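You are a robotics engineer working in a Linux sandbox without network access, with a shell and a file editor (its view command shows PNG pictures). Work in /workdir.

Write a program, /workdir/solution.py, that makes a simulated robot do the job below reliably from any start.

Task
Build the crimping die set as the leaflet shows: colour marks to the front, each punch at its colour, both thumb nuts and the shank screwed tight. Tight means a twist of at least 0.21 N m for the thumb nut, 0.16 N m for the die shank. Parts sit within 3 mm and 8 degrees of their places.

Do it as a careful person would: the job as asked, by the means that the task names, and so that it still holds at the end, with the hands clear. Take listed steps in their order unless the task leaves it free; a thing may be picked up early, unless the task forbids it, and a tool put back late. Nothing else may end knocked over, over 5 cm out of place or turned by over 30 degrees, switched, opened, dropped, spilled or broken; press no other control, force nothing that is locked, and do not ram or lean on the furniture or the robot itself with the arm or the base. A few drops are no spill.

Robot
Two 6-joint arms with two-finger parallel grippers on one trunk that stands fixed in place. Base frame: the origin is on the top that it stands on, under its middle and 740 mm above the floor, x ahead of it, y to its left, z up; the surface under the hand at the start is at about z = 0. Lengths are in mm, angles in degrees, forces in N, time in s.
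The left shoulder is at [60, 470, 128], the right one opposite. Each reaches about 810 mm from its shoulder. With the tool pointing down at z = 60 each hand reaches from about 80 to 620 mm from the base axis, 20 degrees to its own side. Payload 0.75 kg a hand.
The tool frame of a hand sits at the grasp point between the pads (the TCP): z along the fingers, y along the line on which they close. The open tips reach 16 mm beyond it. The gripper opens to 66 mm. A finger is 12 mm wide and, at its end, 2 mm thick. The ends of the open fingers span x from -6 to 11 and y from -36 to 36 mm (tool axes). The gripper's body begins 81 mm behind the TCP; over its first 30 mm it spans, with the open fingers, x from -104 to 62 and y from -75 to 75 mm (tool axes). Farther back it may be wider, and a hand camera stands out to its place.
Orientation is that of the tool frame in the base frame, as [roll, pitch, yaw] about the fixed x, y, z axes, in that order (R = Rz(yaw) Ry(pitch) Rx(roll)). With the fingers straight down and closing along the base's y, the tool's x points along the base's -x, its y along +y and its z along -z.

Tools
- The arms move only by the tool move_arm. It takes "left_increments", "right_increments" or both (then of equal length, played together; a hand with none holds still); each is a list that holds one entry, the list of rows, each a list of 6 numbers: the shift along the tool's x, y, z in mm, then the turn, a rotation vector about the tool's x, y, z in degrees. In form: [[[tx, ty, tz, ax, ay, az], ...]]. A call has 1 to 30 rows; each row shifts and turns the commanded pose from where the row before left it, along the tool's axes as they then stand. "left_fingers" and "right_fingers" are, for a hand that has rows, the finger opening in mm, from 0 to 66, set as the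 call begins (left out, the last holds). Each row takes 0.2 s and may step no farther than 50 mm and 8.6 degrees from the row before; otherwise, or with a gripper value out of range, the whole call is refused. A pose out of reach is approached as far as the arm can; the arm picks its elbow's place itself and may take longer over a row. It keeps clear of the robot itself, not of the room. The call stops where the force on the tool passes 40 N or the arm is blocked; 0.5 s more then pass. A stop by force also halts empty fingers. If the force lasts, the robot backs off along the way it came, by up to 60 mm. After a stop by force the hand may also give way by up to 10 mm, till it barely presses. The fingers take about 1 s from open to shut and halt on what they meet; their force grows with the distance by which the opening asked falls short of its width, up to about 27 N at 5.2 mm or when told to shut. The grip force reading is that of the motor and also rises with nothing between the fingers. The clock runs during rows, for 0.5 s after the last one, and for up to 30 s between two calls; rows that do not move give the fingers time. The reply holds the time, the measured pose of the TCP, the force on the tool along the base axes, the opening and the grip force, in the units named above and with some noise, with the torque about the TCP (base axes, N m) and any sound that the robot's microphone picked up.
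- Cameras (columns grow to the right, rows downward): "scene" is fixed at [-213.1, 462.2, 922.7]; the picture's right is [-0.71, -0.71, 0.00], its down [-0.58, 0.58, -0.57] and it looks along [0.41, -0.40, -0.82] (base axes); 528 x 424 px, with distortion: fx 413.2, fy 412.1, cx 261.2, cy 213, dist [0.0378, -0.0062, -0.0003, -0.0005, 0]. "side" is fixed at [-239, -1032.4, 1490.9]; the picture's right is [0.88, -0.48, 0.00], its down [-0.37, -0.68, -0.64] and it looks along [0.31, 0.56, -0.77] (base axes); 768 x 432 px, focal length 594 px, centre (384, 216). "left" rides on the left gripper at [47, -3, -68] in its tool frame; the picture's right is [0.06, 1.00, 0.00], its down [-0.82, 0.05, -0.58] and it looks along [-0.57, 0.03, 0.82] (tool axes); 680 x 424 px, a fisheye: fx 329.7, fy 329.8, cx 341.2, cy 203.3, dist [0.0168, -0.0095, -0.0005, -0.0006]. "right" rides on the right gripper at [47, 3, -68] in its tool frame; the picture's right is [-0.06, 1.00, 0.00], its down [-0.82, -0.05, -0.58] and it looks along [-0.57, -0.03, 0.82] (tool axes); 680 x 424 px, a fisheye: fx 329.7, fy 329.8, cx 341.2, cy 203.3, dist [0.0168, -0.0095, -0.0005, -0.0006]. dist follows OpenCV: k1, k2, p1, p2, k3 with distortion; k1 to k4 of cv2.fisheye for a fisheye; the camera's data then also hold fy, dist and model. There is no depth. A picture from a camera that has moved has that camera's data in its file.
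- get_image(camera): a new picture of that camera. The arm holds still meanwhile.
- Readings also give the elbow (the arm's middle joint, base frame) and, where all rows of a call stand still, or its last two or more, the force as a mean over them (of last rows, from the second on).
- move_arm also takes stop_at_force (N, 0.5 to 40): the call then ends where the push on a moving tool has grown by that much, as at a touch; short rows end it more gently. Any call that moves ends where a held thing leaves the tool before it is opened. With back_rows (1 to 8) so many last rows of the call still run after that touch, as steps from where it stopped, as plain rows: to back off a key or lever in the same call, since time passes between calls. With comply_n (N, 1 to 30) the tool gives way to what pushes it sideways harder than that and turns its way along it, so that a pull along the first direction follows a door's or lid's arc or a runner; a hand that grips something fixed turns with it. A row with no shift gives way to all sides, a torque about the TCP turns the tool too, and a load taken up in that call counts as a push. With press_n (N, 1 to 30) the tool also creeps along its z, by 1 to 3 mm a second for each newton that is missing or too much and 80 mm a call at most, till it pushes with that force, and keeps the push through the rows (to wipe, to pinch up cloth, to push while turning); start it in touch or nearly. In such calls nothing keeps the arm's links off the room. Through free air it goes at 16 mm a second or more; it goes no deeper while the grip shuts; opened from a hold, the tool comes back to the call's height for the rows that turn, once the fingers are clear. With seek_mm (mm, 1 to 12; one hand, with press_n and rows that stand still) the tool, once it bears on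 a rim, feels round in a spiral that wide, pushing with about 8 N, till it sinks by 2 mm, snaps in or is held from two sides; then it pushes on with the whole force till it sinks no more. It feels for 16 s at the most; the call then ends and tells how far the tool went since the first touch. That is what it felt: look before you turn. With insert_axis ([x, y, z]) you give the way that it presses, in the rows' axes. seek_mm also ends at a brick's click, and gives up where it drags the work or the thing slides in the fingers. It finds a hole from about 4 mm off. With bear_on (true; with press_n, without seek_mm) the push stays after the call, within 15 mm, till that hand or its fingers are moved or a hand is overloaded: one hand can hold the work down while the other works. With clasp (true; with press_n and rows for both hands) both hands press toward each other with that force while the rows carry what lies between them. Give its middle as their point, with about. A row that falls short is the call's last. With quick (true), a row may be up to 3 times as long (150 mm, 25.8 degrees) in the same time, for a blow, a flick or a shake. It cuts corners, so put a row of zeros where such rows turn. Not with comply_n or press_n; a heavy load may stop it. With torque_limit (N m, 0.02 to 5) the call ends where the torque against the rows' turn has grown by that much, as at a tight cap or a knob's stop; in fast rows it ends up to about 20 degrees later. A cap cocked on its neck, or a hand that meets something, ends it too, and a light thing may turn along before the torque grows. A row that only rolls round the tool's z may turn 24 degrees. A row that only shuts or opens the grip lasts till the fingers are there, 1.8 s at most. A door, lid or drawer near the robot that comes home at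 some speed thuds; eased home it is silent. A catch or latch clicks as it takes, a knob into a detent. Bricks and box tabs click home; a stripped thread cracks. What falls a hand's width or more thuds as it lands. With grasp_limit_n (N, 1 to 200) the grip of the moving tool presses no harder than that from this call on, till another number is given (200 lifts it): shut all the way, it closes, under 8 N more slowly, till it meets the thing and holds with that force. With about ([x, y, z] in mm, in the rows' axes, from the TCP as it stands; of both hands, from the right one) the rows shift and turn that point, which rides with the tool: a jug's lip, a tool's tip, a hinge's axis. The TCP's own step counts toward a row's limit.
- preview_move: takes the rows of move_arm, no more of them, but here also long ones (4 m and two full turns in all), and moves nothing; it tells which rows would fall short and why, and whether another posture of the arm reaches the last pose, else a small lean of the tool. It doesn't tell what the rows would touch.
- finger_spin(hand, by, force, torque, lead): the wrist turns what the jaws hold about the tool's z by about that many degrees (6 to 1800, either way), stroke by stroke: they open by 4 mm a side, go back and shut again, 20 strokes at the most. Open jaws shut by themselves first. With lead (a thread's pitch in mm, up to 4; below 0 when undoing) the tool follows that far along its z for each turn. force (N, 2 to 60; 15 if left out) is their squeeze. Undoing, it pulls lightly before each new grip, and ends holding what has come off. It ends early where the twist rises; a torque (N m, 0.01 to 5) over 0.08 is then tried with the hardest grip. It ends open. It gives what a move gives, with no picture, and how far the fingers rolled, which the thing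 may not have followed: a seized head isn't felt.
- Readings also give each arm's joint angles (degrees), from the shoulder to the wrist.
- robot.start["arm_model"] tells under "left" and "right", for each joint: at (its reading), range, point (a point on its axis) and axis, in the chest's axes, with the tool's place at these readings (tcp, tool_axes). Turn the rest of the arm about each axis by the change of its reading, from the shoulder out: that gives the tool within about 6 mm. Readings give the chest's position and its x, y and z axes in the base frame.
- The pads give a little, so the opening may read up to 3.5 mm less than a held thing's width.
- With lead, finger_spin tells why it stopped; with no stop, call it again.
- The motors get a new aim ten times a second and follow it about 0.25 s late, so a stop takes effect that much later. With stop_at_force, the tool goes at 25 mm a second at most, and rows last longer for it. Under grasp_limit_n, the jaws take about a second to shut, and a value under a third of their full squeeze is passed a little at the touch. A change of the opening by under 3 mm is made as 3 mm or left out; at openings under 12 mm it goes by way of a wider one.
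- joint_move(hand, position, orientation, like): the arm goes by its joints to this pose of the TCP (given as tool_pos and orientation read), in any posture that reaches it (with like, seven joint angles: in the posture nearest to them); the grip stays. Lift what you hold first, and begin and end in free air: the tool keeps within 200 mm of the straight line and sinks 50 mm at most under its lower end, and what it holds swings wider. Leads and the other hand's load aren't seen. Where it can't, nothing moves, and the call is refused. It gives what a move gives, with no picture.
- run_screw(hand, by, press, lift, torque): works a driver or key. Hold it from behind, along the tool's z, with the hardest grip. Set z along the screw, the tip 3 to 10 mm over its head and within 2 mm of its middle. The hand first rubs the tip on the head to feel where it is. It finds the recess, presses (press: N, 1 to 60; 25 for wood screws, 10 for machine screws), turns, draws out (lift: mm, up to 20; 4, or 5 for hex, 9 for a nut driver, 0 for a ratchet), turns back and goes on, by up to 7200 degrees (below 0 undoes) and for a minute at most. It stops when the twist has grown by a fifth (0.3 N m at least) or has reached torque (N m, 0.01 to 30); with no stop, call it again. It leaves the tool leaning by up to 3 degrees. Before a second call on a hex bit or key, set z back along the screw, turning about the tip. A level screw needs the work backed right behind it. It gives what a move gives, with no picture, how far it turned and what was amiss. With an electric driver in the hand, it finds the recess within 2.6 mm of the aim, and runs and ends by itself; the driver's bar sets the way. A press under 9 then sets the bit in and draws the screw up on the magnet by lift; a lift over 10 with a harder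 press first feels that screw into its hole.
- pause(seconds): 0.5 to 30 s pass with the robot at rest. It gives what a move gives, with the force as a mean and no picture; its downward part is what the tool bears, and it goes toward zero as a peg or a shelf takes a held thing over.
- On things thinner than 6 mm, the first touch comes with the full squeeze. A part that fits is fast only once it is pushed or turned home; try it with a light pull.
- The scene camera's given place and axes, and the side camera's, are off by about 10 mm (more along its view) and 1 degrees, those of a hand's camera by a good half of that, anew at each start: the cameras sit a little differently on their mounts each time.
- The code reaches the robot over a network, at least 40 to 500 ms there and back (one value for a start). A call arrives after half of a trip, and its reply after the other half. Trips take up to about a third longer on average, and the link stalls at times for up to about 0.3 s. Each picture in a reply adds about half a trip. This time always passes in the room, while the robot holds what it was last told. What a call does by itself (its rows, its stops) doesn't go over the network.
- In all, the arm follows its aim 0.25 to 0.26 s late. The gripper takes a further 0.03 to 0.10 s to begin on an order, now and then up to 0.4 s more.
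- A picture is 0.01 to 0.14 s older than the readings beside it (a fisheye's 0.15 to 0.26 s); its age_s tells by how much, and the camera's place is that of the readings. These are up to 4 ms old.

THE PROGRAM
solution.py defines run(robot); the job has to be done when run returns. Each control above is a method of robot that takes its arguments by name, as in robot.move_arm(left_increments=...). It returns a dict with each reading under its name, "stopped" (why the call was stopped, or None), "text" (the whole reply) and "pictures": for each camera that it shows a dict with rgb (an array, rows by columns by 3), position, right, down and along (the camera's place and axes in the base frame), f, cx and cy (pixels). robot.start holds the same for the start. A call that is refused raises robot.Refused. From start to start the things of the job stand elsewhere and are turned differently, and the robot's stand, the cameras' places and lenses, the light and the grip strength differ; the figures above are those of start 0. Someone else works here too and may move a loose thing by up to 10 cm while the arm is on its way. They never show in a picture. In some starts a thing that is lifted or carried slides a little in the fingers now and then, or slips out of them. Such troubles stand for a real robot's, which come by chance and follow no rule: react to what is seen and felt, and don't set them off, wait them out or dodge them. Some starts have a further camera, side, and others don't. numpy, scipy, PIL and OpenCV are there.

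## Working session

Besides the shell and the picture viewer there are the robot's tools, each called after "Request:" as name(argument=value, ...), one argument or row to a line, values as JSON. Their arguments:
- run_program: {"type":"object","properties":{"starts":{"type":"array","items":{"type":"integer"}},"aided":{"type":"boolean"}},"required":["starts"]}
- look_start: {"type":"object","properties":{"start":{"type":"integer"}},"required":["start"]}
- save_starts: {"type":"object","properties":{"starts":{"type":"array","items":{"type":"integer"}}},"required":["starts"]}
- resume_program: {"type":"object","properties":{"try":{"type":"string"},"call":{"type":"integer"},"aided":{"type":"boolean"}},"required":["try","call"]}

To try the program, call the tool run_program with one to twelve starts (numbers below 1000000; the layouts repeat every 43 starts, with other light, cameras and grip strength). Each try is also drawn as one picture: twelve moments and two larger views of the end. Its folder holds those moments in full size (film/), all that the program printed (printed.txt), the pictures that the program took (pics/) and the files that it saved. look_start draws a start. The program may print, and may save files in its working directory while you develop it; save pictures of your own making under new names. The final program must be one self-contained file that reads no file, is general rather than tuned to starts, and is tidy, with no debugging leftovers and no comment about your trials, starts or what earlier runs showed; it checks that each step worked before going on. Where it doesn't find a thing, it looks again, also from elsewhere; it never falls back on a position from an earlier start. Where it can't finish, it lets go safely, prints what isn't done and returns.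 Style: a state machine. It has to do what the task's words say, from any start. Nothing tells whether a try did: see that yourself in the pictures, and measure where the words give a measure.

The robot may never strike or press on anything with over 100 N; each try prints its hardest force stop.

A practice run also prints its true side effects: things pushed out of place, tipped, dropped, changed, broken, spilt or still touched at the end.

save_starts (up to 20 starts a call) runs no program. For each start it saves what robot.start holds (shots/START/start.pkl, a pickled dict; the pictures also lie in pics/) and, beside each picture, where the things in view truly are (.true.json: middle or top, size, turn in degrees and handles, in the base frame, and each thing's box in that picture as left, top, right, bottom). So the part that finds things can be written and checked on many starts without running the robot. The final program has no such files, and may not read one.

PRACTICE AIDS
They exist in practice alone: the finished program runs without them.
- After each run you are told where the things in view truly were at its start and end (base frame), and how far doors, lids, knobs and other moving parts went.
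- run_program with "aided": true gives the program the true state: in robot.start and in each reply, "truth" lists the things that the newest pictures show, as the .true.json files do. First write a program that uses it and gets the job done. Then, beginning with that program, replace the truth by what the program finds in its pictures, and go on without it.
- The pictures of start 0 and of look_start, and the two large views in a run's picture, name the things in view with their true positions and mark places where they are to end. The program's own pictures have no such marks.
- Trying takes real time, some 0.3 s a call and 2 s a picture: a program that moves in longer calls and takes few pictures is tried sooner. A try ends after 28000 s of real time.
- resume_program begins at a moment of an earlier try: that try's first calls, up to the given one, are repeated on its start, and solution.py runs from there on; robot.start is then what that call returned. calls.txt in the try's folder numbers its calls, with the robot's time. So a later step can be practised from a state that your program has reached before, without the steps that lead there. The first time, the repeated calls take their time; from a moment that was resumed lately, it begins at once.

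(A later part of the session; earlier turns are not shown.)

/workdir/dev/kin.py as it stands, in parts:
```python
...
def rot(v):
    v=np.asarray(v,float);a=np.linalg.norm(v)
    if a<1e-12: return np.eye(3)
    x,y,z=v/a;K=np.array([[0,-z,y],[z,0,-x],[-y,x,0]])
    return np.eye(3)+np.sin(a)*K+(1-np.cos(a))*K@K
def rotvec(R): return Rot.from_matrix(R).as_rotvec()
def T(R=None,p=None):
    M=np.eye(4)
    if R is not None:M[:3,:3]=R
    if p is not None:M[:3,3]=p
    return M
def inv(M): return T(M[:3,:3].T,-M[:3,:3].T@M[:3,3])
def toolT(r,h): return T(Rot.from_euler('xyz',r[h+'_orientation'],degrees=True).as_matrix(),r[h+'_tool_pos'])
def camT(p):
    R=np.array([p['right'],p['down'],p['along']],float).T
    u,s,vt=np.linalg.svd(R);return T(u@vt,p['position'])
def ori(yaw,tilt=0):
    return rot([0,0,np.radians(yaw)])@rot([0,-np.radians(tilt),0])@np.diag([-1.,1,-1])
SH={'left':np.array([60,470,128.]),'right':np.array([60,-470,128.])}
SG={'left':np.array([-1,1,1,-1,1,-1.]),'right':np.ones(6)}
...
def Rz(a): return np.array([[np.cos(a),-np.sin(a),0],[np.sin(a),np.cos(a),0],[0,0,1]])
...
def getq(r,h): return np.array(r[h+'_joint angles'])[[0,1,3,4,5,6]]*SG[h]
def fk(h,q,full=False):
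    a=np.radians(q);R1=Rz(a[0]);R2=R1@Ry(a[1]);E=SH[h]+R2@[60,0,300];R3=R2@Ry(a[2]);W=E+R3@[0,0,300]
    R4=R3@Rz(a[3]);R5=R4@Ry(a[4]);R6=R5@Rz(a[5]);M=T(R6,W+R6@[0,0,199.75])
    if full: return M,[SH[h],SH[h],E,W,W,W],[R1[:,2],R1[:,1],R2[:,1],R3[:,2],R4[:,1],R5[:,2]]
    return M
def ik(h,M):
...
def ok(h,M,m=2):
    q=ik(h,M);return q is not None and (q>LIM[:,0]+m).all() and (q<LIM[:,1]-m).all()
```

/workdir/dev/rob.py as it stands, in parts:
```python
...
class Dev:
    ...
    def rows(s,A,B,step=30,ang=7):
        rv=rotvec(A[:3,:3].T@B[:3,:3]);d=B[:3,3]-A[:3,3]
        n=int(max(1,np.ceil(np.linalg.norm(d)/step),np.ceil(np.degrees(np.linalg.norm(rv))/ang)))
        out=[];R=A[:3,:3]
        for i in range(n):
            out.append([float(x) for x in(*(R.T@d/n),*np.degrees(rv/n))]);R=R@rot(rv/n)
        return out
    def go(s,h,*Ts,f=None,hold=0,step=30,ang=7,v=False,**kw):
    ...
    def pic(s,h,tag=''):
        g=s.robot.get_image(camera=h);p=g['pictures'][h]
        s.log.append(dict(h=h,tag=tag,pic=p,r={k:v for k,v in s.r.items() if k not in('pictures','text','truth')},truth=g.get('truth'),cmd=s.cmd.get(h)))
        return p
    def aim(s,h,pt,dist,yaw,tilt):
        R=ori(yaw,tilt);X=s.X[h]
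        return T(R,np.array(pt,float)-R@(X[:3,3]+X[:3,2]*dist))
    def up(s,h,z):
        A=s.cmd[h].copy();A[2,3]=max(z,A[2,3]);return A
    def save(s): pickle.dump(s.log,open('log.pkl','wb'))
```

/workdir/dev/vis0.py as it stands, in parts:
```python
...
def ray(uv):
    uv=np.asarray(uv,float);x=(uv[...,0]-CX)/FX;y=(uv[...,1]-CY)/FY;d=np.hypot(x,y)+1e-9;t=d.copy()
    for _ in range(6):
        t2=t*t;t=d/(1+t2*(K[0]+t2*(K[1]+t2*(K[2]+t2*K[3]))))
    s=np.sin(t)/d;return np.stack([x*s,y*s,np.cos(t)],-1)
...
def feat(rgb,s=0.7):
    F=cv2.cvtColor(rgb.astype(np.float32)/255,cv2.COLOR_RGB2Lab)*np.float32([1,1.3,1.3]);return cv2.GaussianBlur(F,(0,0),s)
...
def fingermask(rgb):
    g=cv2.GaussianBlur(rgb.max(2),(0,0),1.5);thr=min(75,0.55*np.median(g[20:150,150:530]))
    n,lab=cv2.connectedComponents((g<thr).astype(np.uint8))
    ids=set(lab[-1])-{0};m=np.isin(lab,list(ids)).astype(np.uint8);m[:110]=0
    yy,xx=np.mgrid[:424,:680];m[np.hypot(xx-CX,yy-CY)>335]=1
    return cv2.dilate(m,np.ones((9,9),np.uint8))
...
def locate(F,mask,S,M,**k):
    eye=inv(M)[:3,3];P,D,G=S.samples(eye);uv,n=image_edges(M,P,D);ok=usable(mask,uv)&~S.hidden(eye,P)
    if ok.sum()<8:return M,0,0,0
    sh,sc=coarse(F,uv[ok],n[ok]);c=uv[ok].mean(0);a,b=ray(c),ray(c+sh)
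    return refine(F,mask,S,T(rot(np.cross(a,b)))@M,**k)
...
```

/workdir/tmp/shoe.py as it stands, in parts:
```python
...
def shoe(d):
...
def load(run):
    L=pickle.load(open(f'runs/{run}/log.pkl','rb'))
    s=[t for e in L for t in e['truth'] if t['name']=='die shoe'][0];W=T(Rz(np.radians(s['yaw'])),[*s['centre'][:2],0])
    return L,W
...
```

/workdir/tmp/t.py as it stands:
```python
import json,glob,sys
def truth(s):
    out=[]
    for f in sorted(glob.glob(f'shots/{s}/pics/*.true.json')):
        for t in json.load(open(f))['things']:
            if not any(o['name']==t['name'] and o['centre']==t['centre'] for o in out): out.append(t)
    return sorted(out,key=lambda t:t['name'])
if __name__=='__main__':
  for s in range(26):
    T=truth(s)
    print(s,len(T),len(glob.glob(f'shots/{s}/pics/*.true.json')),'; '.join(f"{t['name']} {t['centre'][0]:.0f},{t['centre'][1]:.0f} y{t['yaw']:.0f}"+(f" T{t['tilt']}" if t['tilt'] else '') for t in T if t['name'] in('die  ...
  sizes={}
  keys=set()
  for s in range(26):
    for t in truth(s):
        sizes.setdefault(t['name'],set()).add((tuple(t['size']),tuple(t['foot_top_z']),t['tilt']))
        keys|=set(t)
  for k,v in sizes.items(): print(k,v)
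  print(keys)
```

View /workdir/tmp/b.png

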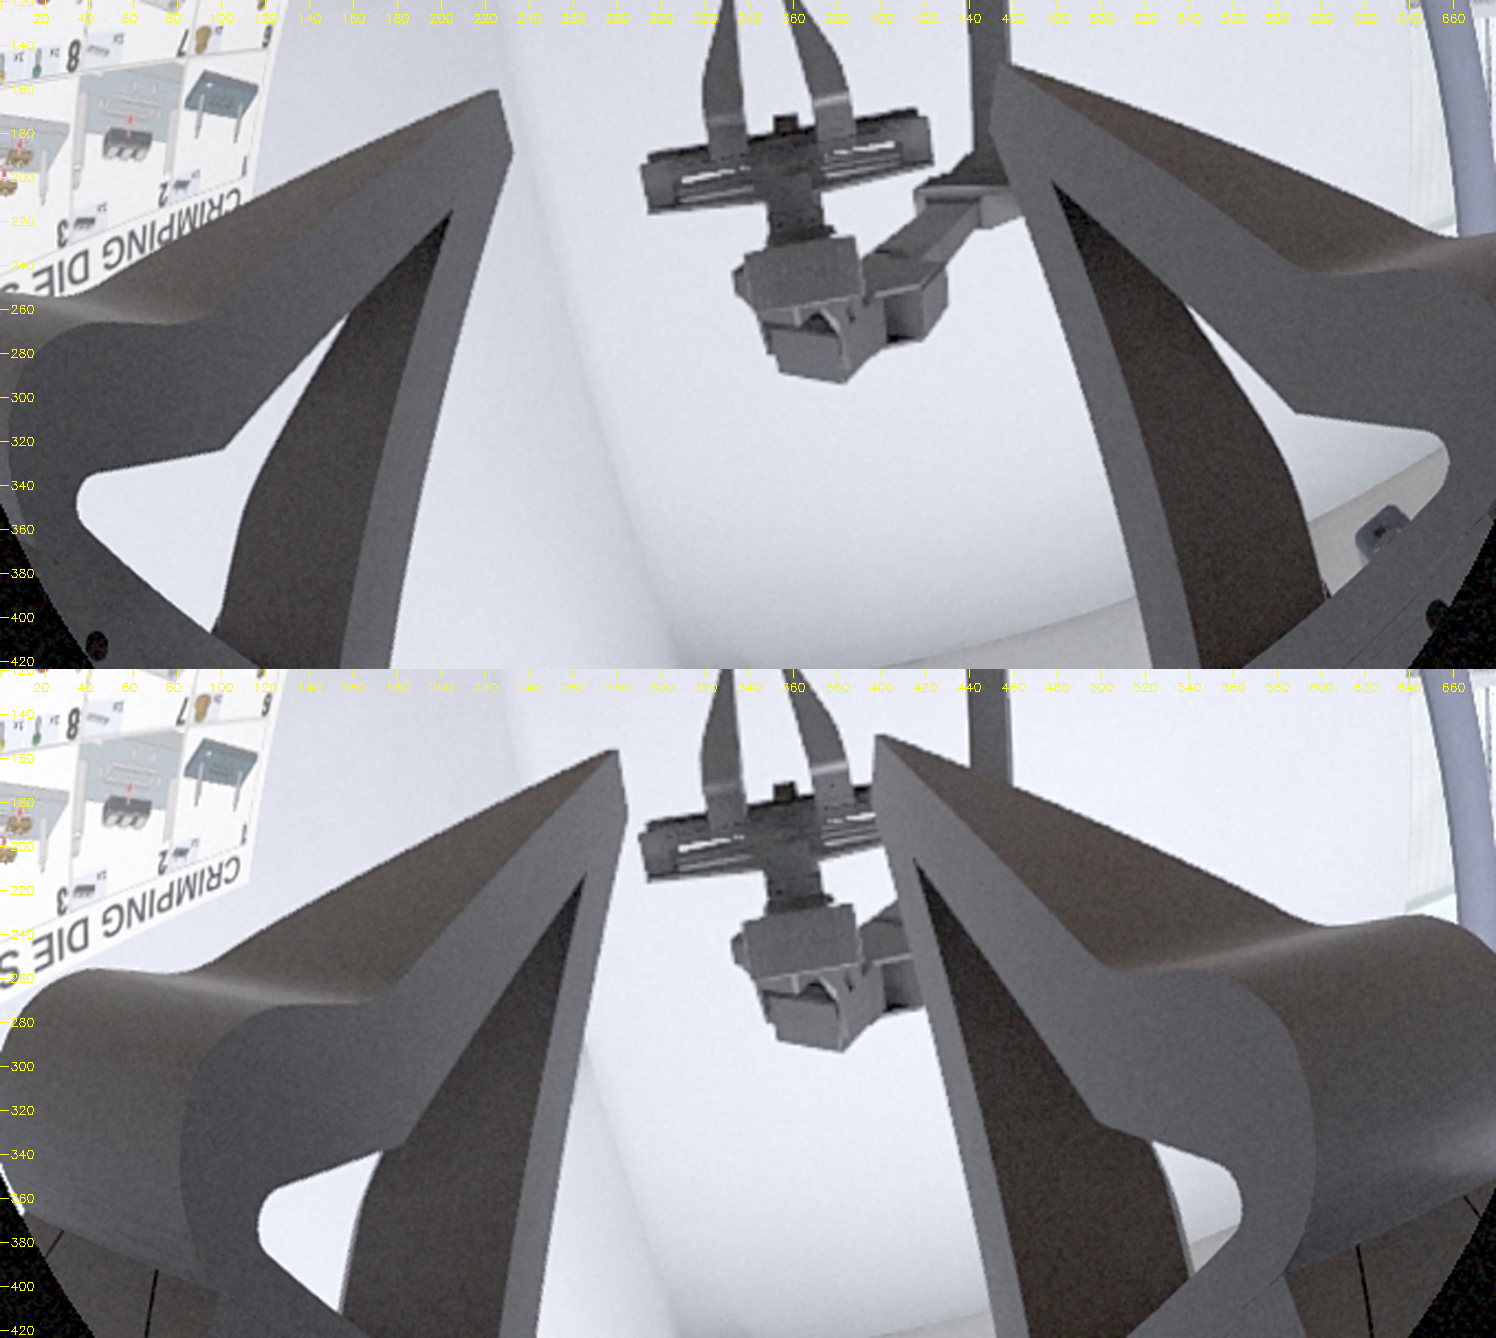

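```bash
cd /workdir; cat >> dev/rob.py <<'E'
def goq(d,h,*qs,hold=0,f=None,one=False):
    q0=ik(h,d.cmd[h]);rows=[];A=d.cmd[h]
    for q in qs:
        n=1
        while True:
            Ms=[fk(h,q0+(q-q0)*u) for u in np.linspace(0,1,n+1)]
            if all(np.linalg.norm(a[:3,3]-b[:3,3])<40 and np.degrees(np.linalg.norm(rotvec(a[:3,:3].T@b[:3,:3])))<8.3 for a,b in zip(Ms,Ms[1:])):break
            n+=1
        for B in Ms[1:]:
            D=inv(A)@B;rows.append([float(x) for x in(*D[:3,3],*np.degrees(rotvec(D[:3,:3])))]);A=B
        q0=q
    rows+=[[0]*6]*hold
    while rows:
        k={h+'_increments':[rows[:30]]};rows=rows[30:]
        if f is not None:k[h+'_fingers']=f
        d.r=r=d.robot.move_arm(**k)
        if r['stopped'] or 'reach' in r['text']: print('STOP',h,r['stopped'],[l for l in r['text'].split('\n') if 'reach' in l]);jm(d,h,d.cmd[h]);return None
    d.cmd[h]=A;return r
def jm(d,h,M):
    d.r=d.robot.joint_move(hand=h,position=M[:3,3].tolist(),orientation=Rot.from_matrix(M[:3,:3]).as_euler('xyz',degrees=True).tolist(),like=np.insert(ik(h,M)*SG[h],2,0).tolist());d.cmd[h]=M
E
cat > solution.py <<'E'
import sys; sys.path.insert(0,'/workdir/dev')
from rob import *
def run(robot):
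    d=Dev(robot);out=[];h='right'
    goq(d,'left',ik('left',T(ori(0),[330,470,230])))
    def rec(tag):
        out.append((tag,ik(h,d.cmd[h]),ik(h,toolT(d.r,h)),getq(d.r,h),d.r['t']))
    for p in([280,-470,190],[250,0,170]):
        az=np.degrees(np.arctan2(p[1]+470,p[0]-60));q=ik(h,T(ori(az),p))
        goq(d,h,q-3);goq(d,h,q,hold=0);rec('a')
        for i in range(3): goq(d,h,q);rec('wait')
        for s in [.15]*4+[-.2]*14+[.2]*14:
            q=q+s;goq(d,h,q);rec('s')
        for sg in(1,-1,1,-1):
            goq(d,h,q+3*sg);rec('far');A=np.array([.5,.8,1.4,1,1,1])
            goq(d,h,*[q+A*k for k in(1,-.85,.7,-.6,.5,-.4,.3,-.2,.1,0)]);rec('dith')
    pickle.dump(out,open('fr.pkl','wb'))
E
```

```text
(no output)
```

Request:
run_program(
  starts=[2],
)

```text
start 2: the program ran to its end; ended at 117 s after 91 calls; force stops 0; side effects: none; picture: runs/008_start2/film.png
truly, at the start (base frame, mm): die shoe middle [220.0, -52.0, 63.0], turned -2.0 degrees; anvil middle [407.0, 65.0, 12.0], turned 84.0 degrees; strip guide middle [233.0, 66.0, 10.0], turned -168.0 degrees; stop post middle [224.0, 107.0, 20.0], turned -19.0 degrees; die spring middle [418.0, 230.0, 25.0], turned -108.0 degrees; guide bush middle [320.0, 336.0, 14.0], turned 115.0 degrees; strip guide middle [337.0, 400.0, 10.0], turned -26.0 degrees; stop post middle [191.0, 316.0, 20.0], turned 112.0 degrees; die spring middle [85.0, 252.0, 25.0], turned -147.0 degrees; guide bush middle [113.0, 159.0, 14.0], turned -88.0 degrees; punch plate middle [314.0, 126.0, 6.0], turned 88.0 degrees; wire punch middle [135.0, -331.0, 26.0], turned -96.0 degrees; sleeve punch middle [144.0, -248.0, 26.0], turned -96.0 degrees; trim punch middle [140.0, -289.0, 26.0], turned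 -96.0 degrees; top plate middle [414.0, -202.0, 11.0], turned 106.0 degrees; thumb nut middle [239.0, -251.0, 8.0], turned -79.0 degrees
truly, at the end (base frame, mm): die shoe middle [220.0, -52.0, 63.0], turned -2.0 degrees; anvil middle [407.0, 65.0, 12.0], turned 84.0 degrees; strip guide middle [233.0, 66.0, 10.0], turned -168.0 degrees; stop post middle [224.0, 107.0, 20.0], turned -19.0 degrees; die spring middle [418.0, 230.0, 25.0], turned -108.0 degrees; guide bush middle [320.0, 336.0, 14.0], turned 115.0 degrees; strip guide middle [337.0, 400.0, 10.0], turned -26.0 degrees; stop post middle [191.0, 316.0, 20.0], turned 112.0 degrees; die spring middle [85.0, 252.0, 25.0], turned -147.0 degrees; guide bush middle [113.0, 159.0, 14.0], turned -88.0 degrees; punch plate middle [314.0, 126.0, 6.0], turned 88.0 degrees; wire punch middle [135.0, -331.0, 26.0], turned -96.0 degrees; sleeve punch middle [144.0, -248.0, 26.0], turned -96.0 degrees; trim punch middle [140.0, -289.0, 26.0], turned -96.0 degrees; top plate middle [414.0, -202.0, 11.0], turned 106.0 degrees; thumb nut middle [239.0, -251.0, 8.0], turned -79.0 degrees
```

```bash
cd /workdir; cat > tmp/plot.py <<'E'
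import pickle,numpy as np,glob
np.set_printoptions(precision=2,suppress=True,linewidth=200)
O=pickle.load(open(sorted(glob.glob('runs/*/fr.pkl'))[-1],'rb'))
for i,o in enumerate(O):
    if i%44==0:q0=o[1];print(q0)
    if i<44 or i%44<8 or i%2==0 or o[0]!='s': print(o[0],round(o[1][0]-q0[0],2),o[2]-q0 if o[0]=='s' else '',o[2]-o[1])
E
python3 tmp/plot.py
```

```text
[  0.   -26.09 122.61   0.    83.48   0.  ]
a 0.0  [-1.35 -0.44  0.02  0.73 -0.57 -1.24]
wait 0.0  [-1.41 -0.21  0.06  0.82 -0.34 -1.31]
wait 0.0  [-1.38 -0.14  0.03  0.81 -0.27 -1.28]
wait 0.0  [-1.35 -0.15  0.06  0.81 -0.29 -1.25]
s 0.15 [-0.91 -0.14  0.11  0.81 -0.26 -0.81] [-1.06 -0.29 -0.04  0.66 -0.41 -0.96]
s 0.3 [-0.31 -0.04  0.15  1.01  0.19 -0.12] [-0.61 -0.34 -0.15  0.71 -0.11 -0.42]
s 0.45 [-0.14  0.26  0.14  1.11  0.49  0.14] [-0.59 -0.19 -0.31  0.66  0.04 -0.31]
s 0.6 [-0.03  0.25  0.36  1.61  0.49  0.11] [-0.63 -0.35 -0.24  1.01 -0.11 -0.49]
s 0.4 [-0.02  0.27  0.4   1.41  0.53  0.03] [-0.42 -0.13 -0.    1.01  0.13 -0.37]
s 0.2 [-0.06  0.29  0.36  1.31  0.35 -0.  ] [-0.26  0.09  0.16  1.11  0.15 -0.2 ]
s 0.0 [-0.17  0.14  0.37  0.9   0.1  -0.17] [-0.17  0.14  0.37  0.9   0.1  -0.17]
s -0.2 [-0.57 -0.04  0.42  1.   -0.07 -0.69] [-0.37  0.16  0.62  1.2   0.13 -0.49]
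s -0.4 [-0.53 -0.22  0.3   0.71 -0.27 -0.72] [-0.13  0.18  0.7   1.11  0.13 -0.32]
s -0.6 [-0.83 -0.37  0.26  0.51 -0.48 -1.09] [-0.23  0.23  0.86  1.11  0.12 -0.49]
s -0.8 [-1.16 -0.64  0.28  0.43 -0.74 -1.42] [-0.36  0.16  1.08  1.23  0.06 -0.62]
s -1.0 [-1.4  -0.91  0.03  0.15 -0.92 -1.62] [-0.4   0.09  1.03  1.15  0.08 -0.62]
s -1.2 [-1.46 -0.99 -0.13 -0.03 -1.28 -1.76] [-0.26  0.21  1.07  1.17 -0.08 -0.56]
s -1.4 [-1.83 -1.1  -0.37 -0.29 -1.44 -2.19] [-0.43  0.3   1.03  1.11 -0.04 -0.79]
s -1.6 [-1.88 -1.21 -0.67 -0.57 -1.64 -2.2 ] [-0.28  0.39  0.93  1.03 -0.04 -0.6 ]
s -1.8 [-2.19 -1.42 -0.97 -0.71 -1.74 -2.58] [-0.39  0.38  0.83  1.09  0.06 -0.78]
s -2.0 [-2.2  -1.74 -1.06 -0.99 -1.95 -2.55] [-0.2   0.26  0.94  1.01  0.05 -0.55]
s -2.2 [-2.64 -1.78 -1.28 -1.15 -2.3  -2.65] [-0.44  0.42  0.92  1.05 -0.1  -0.45]
s -2.0 [-2.61 -1.82 -1.38 -0.93 -2.25 -2.85] [-0.61  0.18  0.62  1.07 -0.25 -0.85]
s -1.8 [-2.77 -1.91 -1.33 -0.93 -2.01 -2.92] [-0.97 -0.11  0.47  0.87 -0.21 -1.12]
s -1.6 [-2.77 -1.81 -1.35 -0.65 -1.68 -2.97] [-1.17 -0.21  0.25  0.95 -0.08 -1.37]
s -1.4 [-2.73 -1.79 -1.33 -0.46 -1.71 -2.86] [-1.33 -0.39  0.07  0.94 -0.31 -1.46]
s -1.2 [-2.52 -1.61 -1.26 -0.31 -1.35 -2.57] [-1.32 -0.41 -0.06  0.89 -0.15 -1.37]
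s -1.0 [-1.99 -1.4  -1.   -0.27 -1.22 -2.05] [-0.99 -0.4  -0.    0.73 -0.22 -1.05]
s -0.8 [-1.7  -1.27 -0.75 -0.21 -1.09 -1.67] [-0.9  -0.47  0.05  0.59 -0.29 -0.87]
s -0.6 [-1.68 -1.06 -0.61  0.37 -0.92 -1.63] [-1.08 -0.46 -0.01  0.97 -0.32 -1.03]
s -0.4 [-1.61 -0.7  -0.58  0.55 -0.61 -1.38] [-1.21 -0.3  -0.18  0.95 -0.21 -0.98]
s -0.2 [-1.18 -0.62 -0.32  0.62 -0.35 -0.95] [-0.98 -0.42 -0.12  0.82 -0.15 -0.75]
s 0.0 [-0.93 -0.49 -0.07  0.71 -0.12 -0.91] [-0.93 -0.49 -0.07  0.71 -0.12 -0.91]
s 0.2 [-0.53 -0.3   0.11  0.91 -0.1  -0.44] [-0.73 -0.5  -0.09  0.71 -0.3  -0.64]
s 0.4 [-0.29 -0.31  0.62  1.01 -0.01 -0.2 ] [-0.69 -0.71  0.22  0.61 -0.41 -0.6 ]
s 0.6 [-0.25  0.22  0.77  1.51  0.32 -0.11] [-0.85 -0.38  0.17  0.91 -0.28 -0.71]
far 3.6  [-0.75 -0.32 -0.16  0.75 -0.53 -0.75]
dith 0.6  [-0.55 -0.01  0.56  0.9  -0.34 -0.91]
far -2.4  [-0.18  0.24  1.08  1.26  0.03 -0.09]
dith 0.6  [-0.38 -0.11  0.71  0.81 -0.11 -0.63]
far 3.6  [-0.8  -0.4   0.03  0.65 -0.73 -0.71]
dith 0.6  [-0.32 -0.19  0.7   1.03 -0.12 -0.29]
far -2.4  [-0.45  0.24  0.89  1.41  0.22 -0.59]
dith 0.6  [-0.73 -0.48  0.42  1.02 -0.24 -0.51]
[67.99 31.38 55.4  -0.   93.22 -0.  ]
a 0.0  [-0.08 -0.45 -0.56 -0.5   0.31 -0.12]
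wait 0.0  [-0.09 -0.46 -0.37 -0.4   0.23 -0.12]
wait 0.0  [-0.08 -0.41 -0.4  -0.4   0.31 -0.12]
wait 0.0  [-0.09 -0.46 -0.3  -0.4   0.25 -0.12]
s 0.15 [-0.07 -0.31  0.01 -0.3   0.1   0.1 ] [-0.22 -0.46 -0.14 -0.45 -0.05 -0.05]
s 0.3 [-0.05  0.04  0.03  0.    0.43  0.14] [-0.35 -0.26 -0.27 -0.3   0.13 -0.16]
s 0.45 [0.23 0.18 0.1  0.01 0.62 0.42] [-0.22 -0.27 -0.35 -0.44  0.17 -0.03]
s 0.6 [0.26 0.31 0.06 0.21 0.63 0.66] [-0.34 -0.29 -0.54 -0.39  0.03  0.06]
s 0.4 [0.31 0.42 0.15 0.11 0.74 0.6 ] [-0.09  0.02 -0.25 -0.29  0.34  0.2 ]
s 0.0 [ 0.34  0.41 -0.08 -0.39  0.37  0.7 ] [ 0.34  0.41 -0.08 -0.39  0.37  0.7 ]
s -0.4 [ 0.1   0.46 -0.98 -0.8   0.43  0.24] [ 0.5   0.86 -0.58 -0.4   0.83  0.64]
s -0.8 [-0.42  0.47 -1.85 -0.79 -0.02 -0.48] [ 0.38  1.27 -1.05  0.01  0.78  0.32]
s -1.2 [-0.83  0.4  -1.92 -1.27 -0.9  -0.89] [ 0.37  1.6  -0.72 -0.07  0.3   0.31]
s -1.6 [-1.16  0.21 -2.54 -1.83 -0.81 -1.35] [ 0.44  1.81 -0.94 -0.23  0.79  0.25]
s -2.0 [-1.66 -0.53 -2.55 -2.38 -1.48 -1.64] [ 0.34  1.47 -0.55 -0.38  0.52  0.36]
s -2.0 [-1.96 -0.64 -2.67 -2.33 -1.67 -2.03] [ 0.04  1.36 -0.67 -0.33  0.33 -0.03]
s -1.6 [-1.92 -0.65 -2.68 -2.26 -1.14 -1.91] [-0.32  0.95 -1.08 -0.66  0.46 -0.31]
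s -1.2 [-1.57 -0.65 -2.56 -1.42 -0.62 -1.25] [-0.37  0.55 -1.36 -0.22  0.58 -0.05]
s -0.8 [-1.27 -0.48 -1.86 -1.06 -0.38 -0.94] [-0.47  0.32 -1.06 -0.26  0.42 -0.14]
s -0.4 [-0.72 -0.36 -0.88 -0.69 -0.46 -0.47] [-0.32  0.04 -0.48 -0.29 -0.06 -0.07]
s 0.0 [-0.35  0.11 -0.78 -0.5   0.07  0.01] [-0.35  0.11 -0.78 -0.5   0.07  0.01]
s 0.4 [-0.1   0.54 -0.57  0.2   0.43  0.31] [-0.5   0.14 -0.97 -0.2   0.03 -0.09]
far 3.6  [-0.02  0.2  -1.5  -0.46  0.44 -0.28]
dith 0.6  [ 0.12  0.87 -0.34 -0.55  0.37  0.41]
far -2.4  [ 0.28  1.81 -0.24 -0.04  0.54  0.52]
dith 0.6  [ 0.38  0.52 -0.78 -0.27  0.45  0.29]
far 3.6  [-0.21  0.08 -1.05 -0.41 -0.01  0.02]
dith 0.6  [-0.17  1.07 -0.11 -0.46  0.04  0.12]
far -2.4  [ 0.06  1.6  -0.72 -0.01  0.93  0.29]
dith 0.6  [-0.1   0.35 -0.04 -0.18 -0.31  0.11]
```

```bash
cd /workdir; cat > solution.py <<'E'
import sys; sys.path.insert(0,'/workdir/dev')
from rob import *
np.set_printoptions(precision=1,suppress=True,linewidth=220)
def run(robot):
    d=Dev(robot);h='right';f=open('out.txt','w')
    goq(d,'left',ik('left',T(ori(0),[330,470,230])))
    def err(G):
        M=toolT(d.r,h);return G[:3,3]-M[:3,3],rotvec(G[:3,:3]@M[:3,:3].T)
    for p,yaw in(([300,-330,160],80),([240,-50,160],120),([250,20,160],0),([450,-150,160],-40)):
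      az=np.degrees(np.arctan2(p[1]+470,p[0]-60));Rr=Rz(np.radians(az)).T
      for mode in('int','desc'):
        G=T(ori(yaw),p);U=T(ori(yaw),np.add(p,[0,0,60]));goq(d,h,ik(h,U));jm(d,h,U)
        if mode=='desc':G[2,3]+=24
        d.go(h,G,hold=1);s=''
        for i in range(7):
            e,w=err(G);s+=' %s'%(Rr@e)
            C=d.cmd[h].copy()
            if mode=='desc':
                G[2,3]-=4;C[2,3]-=4
            C[:3,3]+=e*.9;C[:3,:3]=rot(w*.7)@C[:3,:3];d.go(h,C,hold=1)
        e,w=err(G);s+=' %s w%s |'%(Rr@e,np.degrees(w))
        for i in range(2):
            G[2,3]-=8;C=d.cmd[h].copy();C[2,3]-=8;d.go(h,C,step=3,hold=1);e,w=err(G);s+=' %s'%(Rr@e)
        print(p,mode,s,np.degrees(w),file=f)
E
```

```text
(no output)
```

Request:
run_program(
  starts=[2],
)

```text
start 2: the program ran to its end; ended at 134 s after 97 calls; force stops 0; side effects: none; picture: runs/009_start2/film.png
truly, at the start (base frame, mm): die shoe middle [220.0, -52.0, 63.0], turned -2.0 degrees; anvil middle [407.0, 65.0, 12.0], turned 84.0 degrees; strip guide middle [233.0, 66.0, 10.0], turned -168.0 degrees; stop post middle [224.0, 107.0, 20.0], turned -19.0 degrees; die spring middle [418.0, 230.0, 25.0], turned -108.0 degrees; guide bush middle [320.0, 336.0, 14.0], turned 115.0 degrees; strip guide middle [337.0, 400.0, 10.0], turned -26.0 degrees; stop post middle [191.0, 316.0, 20.0], turned 112.0 degrees; die spring middle [85.0, 252.0, 25.0], turned -147.0 degrees; guide bush middle [113.0, 159.0, 14.0], turned -88.0 degrees; punch plate middle [314.0, 126.0, 6.0], turned 88.0 degrees; wire punch middle [135.0, -331.0, 26.0], turned -96.0 degrees; sleeve punch middle [144.0, -248.0, 26.0], turned -96.0 degrees; trim punch middle [140.0, -289.0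, 26.0], turned -96.0 degrees; top plate middle [414.0, -202.0, 11.0], turned 106.0 degrees; thumb nut middle [239.0, -251.0, 8.0], turned -79.0 degrees
truly, at the end (base frame, mm): die shoe middle [220.0, -52.0, 63.0], turned -2.0 degrees; anvil middle [407.0, 65.0, 12.0], turned 84.0 degrees; strip guide middle [233.0, 66.0, 10.0], turned -168.0 degrees; stop post middle [224.0, 107.0, 20.0], turned -19.0 degrees; die spring middle [418.0, 230.0, 25.0], turned -108.0 degrees; guide bush middle [320.0, 336.0, 14.0], turned 115.0 degrees; strip guide middle [337.0, 400.0, 10.0], turned -26.0 degrees; stop post middle [191.0, 316.0, 20.0], turned 112.0 degrees; die spring middle [85.0, 252.0, 25.0], turned -147.0 degrees; guide bush middle [113.0, 159.0, 14.0], turned -88.0 degrees; punch plate middle [314.0, 126.0, 6.0], turned 88.0 degrees; wire punch middle [135.0, -331.0, 26.0], turned -96.0 degrees; sleeve punch middle [144.0, -248.0, 26.0], turned -96.0 degrees; trim punch middle [140.0, -289.0, 26.0], turned -96.0 degrees; top plate middle [414.0, -202.0, 11.0], turned 106.0 degrees; thumb nut middle [239.0, -251.0, 8.0], turned -79.0 degrees
```

```bash
cd /workdir; cat $(ls -t runs/*/out.txt | head -1)
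```

```text
[300, -330, 160] int  [1.1 0.7 0.7] [1.2 0.6 1.6] [1.7 0.7 2.3] [1.1 0.5 2.1] [-0.3 -0.1  1. ] [-0.7 -0.3  0.6] [-1.1 -1.3 -0.3] [-1.4 -0.9 -0.8] w[-0.1  0.  -0.2] | [-2.3 -0.9 -3.7] [-2.6 -0.9 -6.1] [-0.7  1.1 -0.4]
[300, -330, 160] desc  [ 0.4 -0.6 -0.5] [ 0.  -0.6 -3.2] [ 0.7 -0.2  2.5] [ 0.3 -0.2 -1.3] [ 0.3 -0.2 -1.1] [-0.4  0.   0.9] [-1.   0.3  0.4] [ 0.4  0.6 -0.1] w[ 0.1 -0.1 -0.1] | [ 0.7  1.  -1. ] [ 0.4  0.6 -1.1] [-0.1  0.1  0. ]
[240, -50, 160] int  [-0.8  0.9  3.3] [0.  0.2 5.4] [1.3 0.3 5.6] [1.4 0.3 4.1] [1.2 0.4 1.8] [ 0.4 -0.2  1.1] [-0.4 -0.3 -0.8] [-0.5 -0.3 -1.3] w[-0.2 -0.1 -0.1] | [-3.2 -0.3 -6.2] [-2.8 -0.3 -7.2] [-1.1  0.3 -0.1]
[240, -50, 160] desc  [-1.1  0.1  5.7] [-0.4  1.   4.1] [0.  0.8 2.7] [-0.4 -0.5 -1. ] [ 1.1 -0.4  0.5] [-0.  -0.4 -2.2] [ 0.2 -0.2 -1. ] [ 0.5  0.4 -1.1] w[-0.3  0.3  0. ] | [ 1.1  0.2 -2.1] [ 1.   0.2 -5.4] [-0.7  0.4 -0.1]
[250, 20, 160] int  [ 0.6  2.9 19.5] [1.2 0.3 6.2] [-1.6  0.3 -1.6] [-1.4  0.3 -2.2] [ 1.2 -0.1 -1.5] [ 1.1 -0.2 -1.7] [ 1.  -0.3 -2. ] [-1.2 -1.5 -2.1] w[-0.6 -0.  -0.1] | [-2.3 -2.1 -2.6] [-2.2 -2.3 -0.8] [-0.7 -0.1 -0.1]
[250, 20, 160] desc  [-0.7 -0.5 19.1] [ 0.9 -0.9  2.3] [-2.3 -0.8 -5. ] [-0.5 -0.8 -0.8] [ 0.7 -0.8  0.4] [ 0.4 -0.5 -0.7] [ 0.3  0.4 -0.4] [1.2 0.5 0.5] w[ 0.1 -0.   0.1] | [ 0.1  1.4 -2. ] [1.2 1.6 0.8] [ 0.1 -0.1  0.2]
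[450, -150, 160] int  [-1.1  3.7 18. ] [ 0.2 -0.1  3.3] [ 0.5 -0.4  0.9] [ 1.1 -1.   0.6] [-0.8 -1.  -1.2] [-1.5 -1.1 -1.4] [-0.2 -1.  -1.7] [ 0.2 -0.8  0. ] w[-0.2  0.1  0. ] | [ 0.9 -0.8  0.5] [ 2.3 -0.5  0.2] [-0.1 -0.1  0. ]
[450, -150, 160] desc  [-1.4 -0.5 19.8] [ 2.2 -0.1  0.8] [-2.1  0.  -4.5] [-1.2 -0.  -0.1] [ 0.4 -0.3 -0.7] [ 1.  -0.  -4.4] [ 0.7 -0.1 -1.5] [ 0.8 -0.3  0. ] w[-0.2  0.1  0. ] | [ 1.4 -0.1  1. ] [ 0.6  0.1 -1.6] [-0.3  0.4 -0. ]
```

```bash
cd /workdir; cat > solution.py <<'E'
import sys,os; sys.path.insert(0,'/workdir/dev');sys.path.insert(0,'/workdir/tmp')
from rob import *
from vis0 import ray
from t import truth
def run(robot):
    d=Dev(robot);cwd=os.getcwd();S=int(cwd.split('start')[-1]);os.chdir('/workdir');TT=truth(S);os.chdir(cwd)
    s=[t for t in TT if t['name']=='die shoe'][0];W=T(Rz(np.radians(s['yaw'])),[*s['centre'][:2],0])
    C=camT(robot.start['pictures']['right']);v=C[:3,:3]@ray({13:(247,10),14:(98,89),2:(100,155)}[S]);TT.append(dict(name='die shank',centre=list(C[:3,3]+v*(20-C[2,3])/v[2])))
    rng=np.random.default_rng(2)
    def view(h,B,tag,f=None,direct=False):
        U=B.copy();U[2,3]=max(185,U[2,3]);A=d.up(h,185)
        if not(ok(h,B,4) and ok(h,U,4) and ok(h,A,1)) or ik(h,B)[4]<15 or np.hypot(*(B[:2,3]-SH[h][:2]))<190: return False
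        goq(d,h,*([] if direct else [ik(h,A),ik(h,U)]),ik(h,B),hold=3,f=f);d.pic(h,tag);return True
    home={'left':T(ori(0),[330,470,230]),'right':T(ori(0),[330,-470,230])}
    goq(d,'left',ik('left',home['left']));jm(d,'left',home['left']);jm(d,'right',d.cmd['right'])
    for h in('right','left'):
        n=0;az=np.degrees(np.arctan2(W[1,3]-SH[h][1],W[0,3]-SH[h][0]))
        for i in range(900):
            pt=rng.uniform([-60,-30,20],[60,30,60])
            B=d.aim(h,W[:3,:3]@pt+W[:3,3],rng.uniform(220,300),az+[-120,-60,0,60,120][(n+i//100)%5]+rng.uniform(-20,20),rng.uniform(-10,20))
            if B[2,3]>165 and view(h,B,'far',[66,50,35,20][n%4]): n+=1
            if n>=12:break
        for t in TT:
            c=t['centre']
            if t['name']=='die shoe' or (c[1]>0)!=(h=='left') or t['name']=='wire punch':continue
            az=np.degrees(np.arctan2(c[1]-SH[h][1],c[0]-SH[h][0]))
            near=np.hypot(*(np.array(c[:2])-W[:2,3]))<170
            for dist,dy,tilt in((135,0,-15),(150,-50,10),(175,40,25)):
                B=d.aim(h,c,dist+(40 if near or 'plate' in t['name'] else 0),az+dy,tilt)
                if B[0,3]<500 and not (near and tilt>0): view(h,B,t['name'],66)
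        goq(d,h,ik(h,d.up(h,185)),ik(h,home[h]))
    d.save()
E
```

```text
(no output)
```

Request:
run_program(
  starts=[13,14],
)

```text
start 13: the program ran to its end; ended at 284 s after 116 calls; force stops 0; side effects: none; picture: runs/010_start13/film.png
truly, at the start (base frame, mm): die shoe middle [238.0, -50.0, 63.0], turned -90.0 degrees; anvil middle [95.0, 59.0, 12.0], turned -72.0 degrees; strip guide middle [381.0, -24.0, 10.0], turned -141.0 degrees; stop post middle [388.0, 315.0, 20.0], turned -168.0 degrees; die spring middle [209.0, 227.0, 25.0], turned -68.0 degrees; guide bush middle [545.0, 260.0, 14.0], turned -19.0 degrees; strip guide middle [236.0, 384.0, 10.0], turned 34.0 degrees; stop post middle [145.0, -90.0, 20.0], turned 161.0 degrees; die spring middle [120.0, 155.0, 25.0], turned -83.0 degrees; guide bush middle [114.0, 344.0, 14.0], turned -67.0 degrees; punch plate middle [437.0, 143.0, 6.0], turned -5.0 degrees; wire punch middle [127.0, -242.0, 26.0], turned -96.0 degrees; sleeve punch middle [135.0, -158.0, 26.0], turned -96.0 degrees; trim punch middle [131.0, -200.0, 26.0], turned -96.0 degrees; top plate middle [377.0, -214.0, 11.0], turned 91.0 degrees; thumb nut middle [297.0, -250.0, 8.0], turned -81.0 degrees
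truly, at the end (base frame, mm): die shoe middle [238.0, -50.0, 63.0], turned -90.0 degrees; anvil middle [95.0, 59.0, 12.0], turned -72.0 degrees; strip guide middle [381.0, -24.0, 10.0], turned -141.0 degrees; stop post middle [388.0, 315.0, 20.0], turned -168.0 degrees; die spring middle [209.0, 227.0, 25.0], turned -68.0 degrees; guide bush middle [545.0, 260.0, 14.0], turned -19.0 degrees; strip guide middle [236.0, 384.0, 10.0], turned 34.0 degrees; stop post middle [145.0, -90.0, 20.0], turned 161.0 degrees; die spring middle [120.0, 155.0, 25.0], turned -83.0 degrees; guide bush middle [114.0, 344.0, 14.0], turned -67.0 degrees; punch plate middle [437.0, 143.0, 6.0], turned -5.0 degrees; wire punch middle [127.0, -242.0, 26.0], turned -96.0 degrees; sleeve punch middle [135.0, -158.0, 26.0], turned -96.0 degrees; trim punch middle [131.0, -200.0, 26.0], turned -96.0 degrees; top plate middle [377.0, -214.0, 11.0], turned 91.0 degrees; thumb nut middle [297.0, -250.0, 8.0], turned -81.0 degrees

start 14: the program ran to its end; ended at 253 s after 114 calls; force stops 0; side effects: none; picture: runs/010_start14/film.png
truly, at the start (base frame, mm): die shoe middle [292.0, -154.0, 63.0], turned -170.0 degrees; anvil middle [438.0, 194.0, 12.0], turned -167.0 degrees; strip guide middle [418.0, 340.0, 10.0], turned -156.0 degrees; stop post middle [151.0, 210.0, 20.0], turned 34.0 degrees; die spring middle [538.0, 280.0, 25.0], turned 164.0 degrees; guide bush middle [254.0, 338.0, 14.0], turned 88.0 degrees; strip guide middle [172.0, -13.0, 10.0], turned 20.0 degrees; stop post middle [209.0, 123.0, 20.0], turned -170.0 degrees; die spring middle [206.0, 222.0, 25.0], turned -95.0 degrees; guide bush middle [288.0, 117.0, 14.0], turned 58.0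 degrees; punch plate middle [396.0, 34.0, 6.0], turned -98.0 degrees; wire punch middle [178.0, -339.0, 26.0], turned -52.0 degrees; sleeve punch middle [359.0, -326.0, 22.0], turned 33.0 degrees; trim punch middle [152.0, -306.0, 26.0], turned -52.0 degrees; top plate middle [454.0, -220.0, 11.0], turned -90.0 degrees; thumb nut middle [323.0, -265.0, 8.0], turned 160.0 degrees
truly, at the end (base frame, mm): die shoe middle [292.0, -154.0, 63.0], turned -170.0 degrees; anvil middle [438.0, 194.0, 12.0], turned -167.0 degrees; strip guide middle [418.0, 340.0, 10.0], turned -156.0 degrees; stop post middle [151.0, 210.0, 20.0], turned 34.0 degrees; die spring middle [538.0, 280.0, 25.0], turned 164.0 degrees; guide bush middle [254.0, 338.0, 14.0], turned 88.0 degrees; strip guide middle [172.0, -13.0, 10.0], turned 20.0 degrees; stop post middle [209.0, 123.0, 20.0], turned -170.0 degrees; die spring middle [206.0, 222.0, 25.0], turned -95.0 degrees; guide bush middle [288.0, 117.0, 14.0], turned 58.0 degrees; punch plate middle [396.0, 34.0, 6.0], turned -98.0 degrees; wire punch middle [178.0, -339.0, 26.0], turned -52.0 degrees; sleeve punch middle [359.0, -326.0, 22.0], turned 33.0 degrees; trim punch middle [152.0, -306.0, 26.0], turned -52.0 degrees; top plate middle [454.0, -220.0, 11.0], turned -90.0 degrees; thumb nut middle [323.0, -265.0, 8.0], turned 160.0 degrees
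```

```bash
cd /workdir; cat > tmp/cal4.py <<'E'
import sys; sys.path.insert(0,'tmp')
from shoe import *
from t import truth
from scipy.optimize import least_squares
np.set_printoptions(precision=2,suppress=True,linewidth=220)
D1=dict(a=109.8,b=51.8,H=20.3,fa=38.5,fb=13.45,ia=35.5,ib=10.55,fh=26.3,px=76.05,pr=7.75,pz=101.6,cz=107,sr=3.9,top=124.2,sx=48,gx=16,gy=38,nr=2.85,nh=32.5,t0x=76,t0y=-46.2,t1x=64.3,t1y=-34.05,t2x=87.7,t2y=-34.05,la=44.8,lz0=1,lz1=17.8)
S=shoe(D1)
MOUNT={'left':T(rot(np.radians([-28.07,-26.45,83.62])),[47,-2.9,-68.25]),'right':T(rot(np.radians([-26.9,-28.5,90.2])),[47,2.9,-69])}
def calib(run,s):
    L=pickle.load(open(f'runs/{run}/log.pkl','rb'));t=[t for t in truth(s) if t['name']=='die shoe'][0];W=T(Rz(np.radians(t['yaw'])),[*t['centre'][:2],0])
    for h in('right','left'):
        V=[]
        for e in L:
            if e['h']!=h:continue
            e['q']=ik(h,toolT(e['r'],h))
            if e['tag'] not in('far','close'):continue
            rgb=e['pic']['rgb'];M,q,r,n=locate(feat(rgb),fingermask(rgb),S,inv(camT(e['pic']))@W)
            if q>.75:V.append((e['q'],W@inv(M)))
        if len(V)<8:continue
        mod=lambda x,q:T(None,x[12:15])@fk(h,q+x[:6])@MOUNT[h]@T(rot(np.radians(x[9:12])),x[6:9])
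        def res(x):
            r=[]
            for q,C in V:
                M=inv(mod(x,q))@C;c=np.array([0,0,220.]);r.append(np.r_[M[:3,:3]@c+M[:3,3]-c,3*np.degrees(rotvec(M[:3,:3]))])
            return np.r_[np.ravel(r),x*[.5,2,2,.1,.1,.1,.05,.05,.05,.5,.5,.5,.03,.03,.03]]
        so=least_squares(res,np.zeros(15),max_nfev=15,loss='soft_l1');x=so.x;print(run,h,len(V),np.sqrt((so.fun[:-15].reshape(-1,6)**2).mean(0)),x)
        for e in L:
            if e['h']==h:e['C']=mod(x,e['q']);e['X']=MOUNT[h]@T(rot(np.radians(x[9:12])),x[6:9]);e['run']=run;e['s']=s
    return [e for e in L if 'C' in e]
if __name__=='__main__':
    A=calib('010_start13',13)+calib('010_start14',14)+[e for r,s in(('007_start16',16),('007_start17',17)) for e in calib(r,s)[::8]]
    pickle.dump(A,open('tmp/views.pkl','wb'))
    print([(i,e['tag'][-5:]) for i,e in enumerate(A) if e['tag'] not in('far','close')])
E
python3 tmp/cal4.py
```

```text
010_start13 right 11 [0.31 0.18 0.35 0.33 0.41 0.3 ] [-0.87 -0.08  0.01  2.43 -0.25  2.09  0.03  0.8   3.41 -0.29 -0.15 -0.01 -1.54 -1.83 -1.8 ]
010_start13 left 11 [0.19 0.25 0.31 0.15 0.27 0.21] [-0.11 -0.05  0.11  0.81 -0.77 -0.53  0.61 -1.33 -5.87 -0.45 -0.45 -0.34 -4.27 -2.01 -1.53]
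010_start14 right 8 [0.14 0.26 0.35 0.28 0.21 0.19] [-0.1   0.04 -0.08  0.4  -1.72  3.19 -0.32  6.67  8.83 -0.4   0.34  0.39 -6.81  1.19 -4.61]
007_start16 right 22 [0.19 0.26 0.4  0.25 0.33 0.14] [-0.58 -0.17  0.31  0.49 -0.03  0.6   0.47 -4.02 -1.52  0.07  0.07  0.07 -1.55  1.18 -0.62]
007_start16 left 16 [0.25 0.52 0.69 0.31 0.28 0.23] [-1.51  0.55 -0.53  4.12 -0.52  1.59  1.47 -8.11 -4.79 -0.06  0.03  0.08 -1.05 -1.58 -1.8 ]
007_start17 right 24 [0.2  0.23 0.44 0.27 0.29 0.18] [-0.59 -0.21  0.11  0.97  1.22 -4.48  2.12 -1.09 -2.1  -0.07  0.04 -0.2   2.46  0.79 -2.14]
007_start17 left 16 [0.19 0.19 0.37 0.28 0.23 0.15] [-0.15  0.01  0.   -0.11 -3.27 -2.52 -1.51  1.1  10.51  0.07 -0.13 -0.19 -9.7   2.5  -0.73]
[(12, 'punch'), (13, ' post'), (14, 'b nut'), (15, 'b nut'), (16, 'b nut'), (17, 'plate'), (18, 'plate'), (19, 'plate'), (20, 'punch'), (21, 'punch'), (22, 'punch'), (23, 'shank'), (24, 'shank'), (25, 'shank'), (38, 'anvil'), (39, 'anvil'), (40, 'anvil'), (41, 'pring'), (42, 'pring'), (43, 'pring'), (44, 'pring'), (45, 'pring'), (46, 'pring'), (47, ' bush'), (48, 'plate'), (49, 'plate'), (50, 'plate'), (51, ' post'), (52, ' post'), (53, ' post'), (66, 'punch'), (67, 'punch'), (68, 'punch'), (69, 'guide'), (70, 'guide'), (71, 'guide'), (72, 'b nut'), (73, 'plate'), (74, 'plate'), (75, 'plate'), (76, 'shank'), (77, 'shank')]
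```

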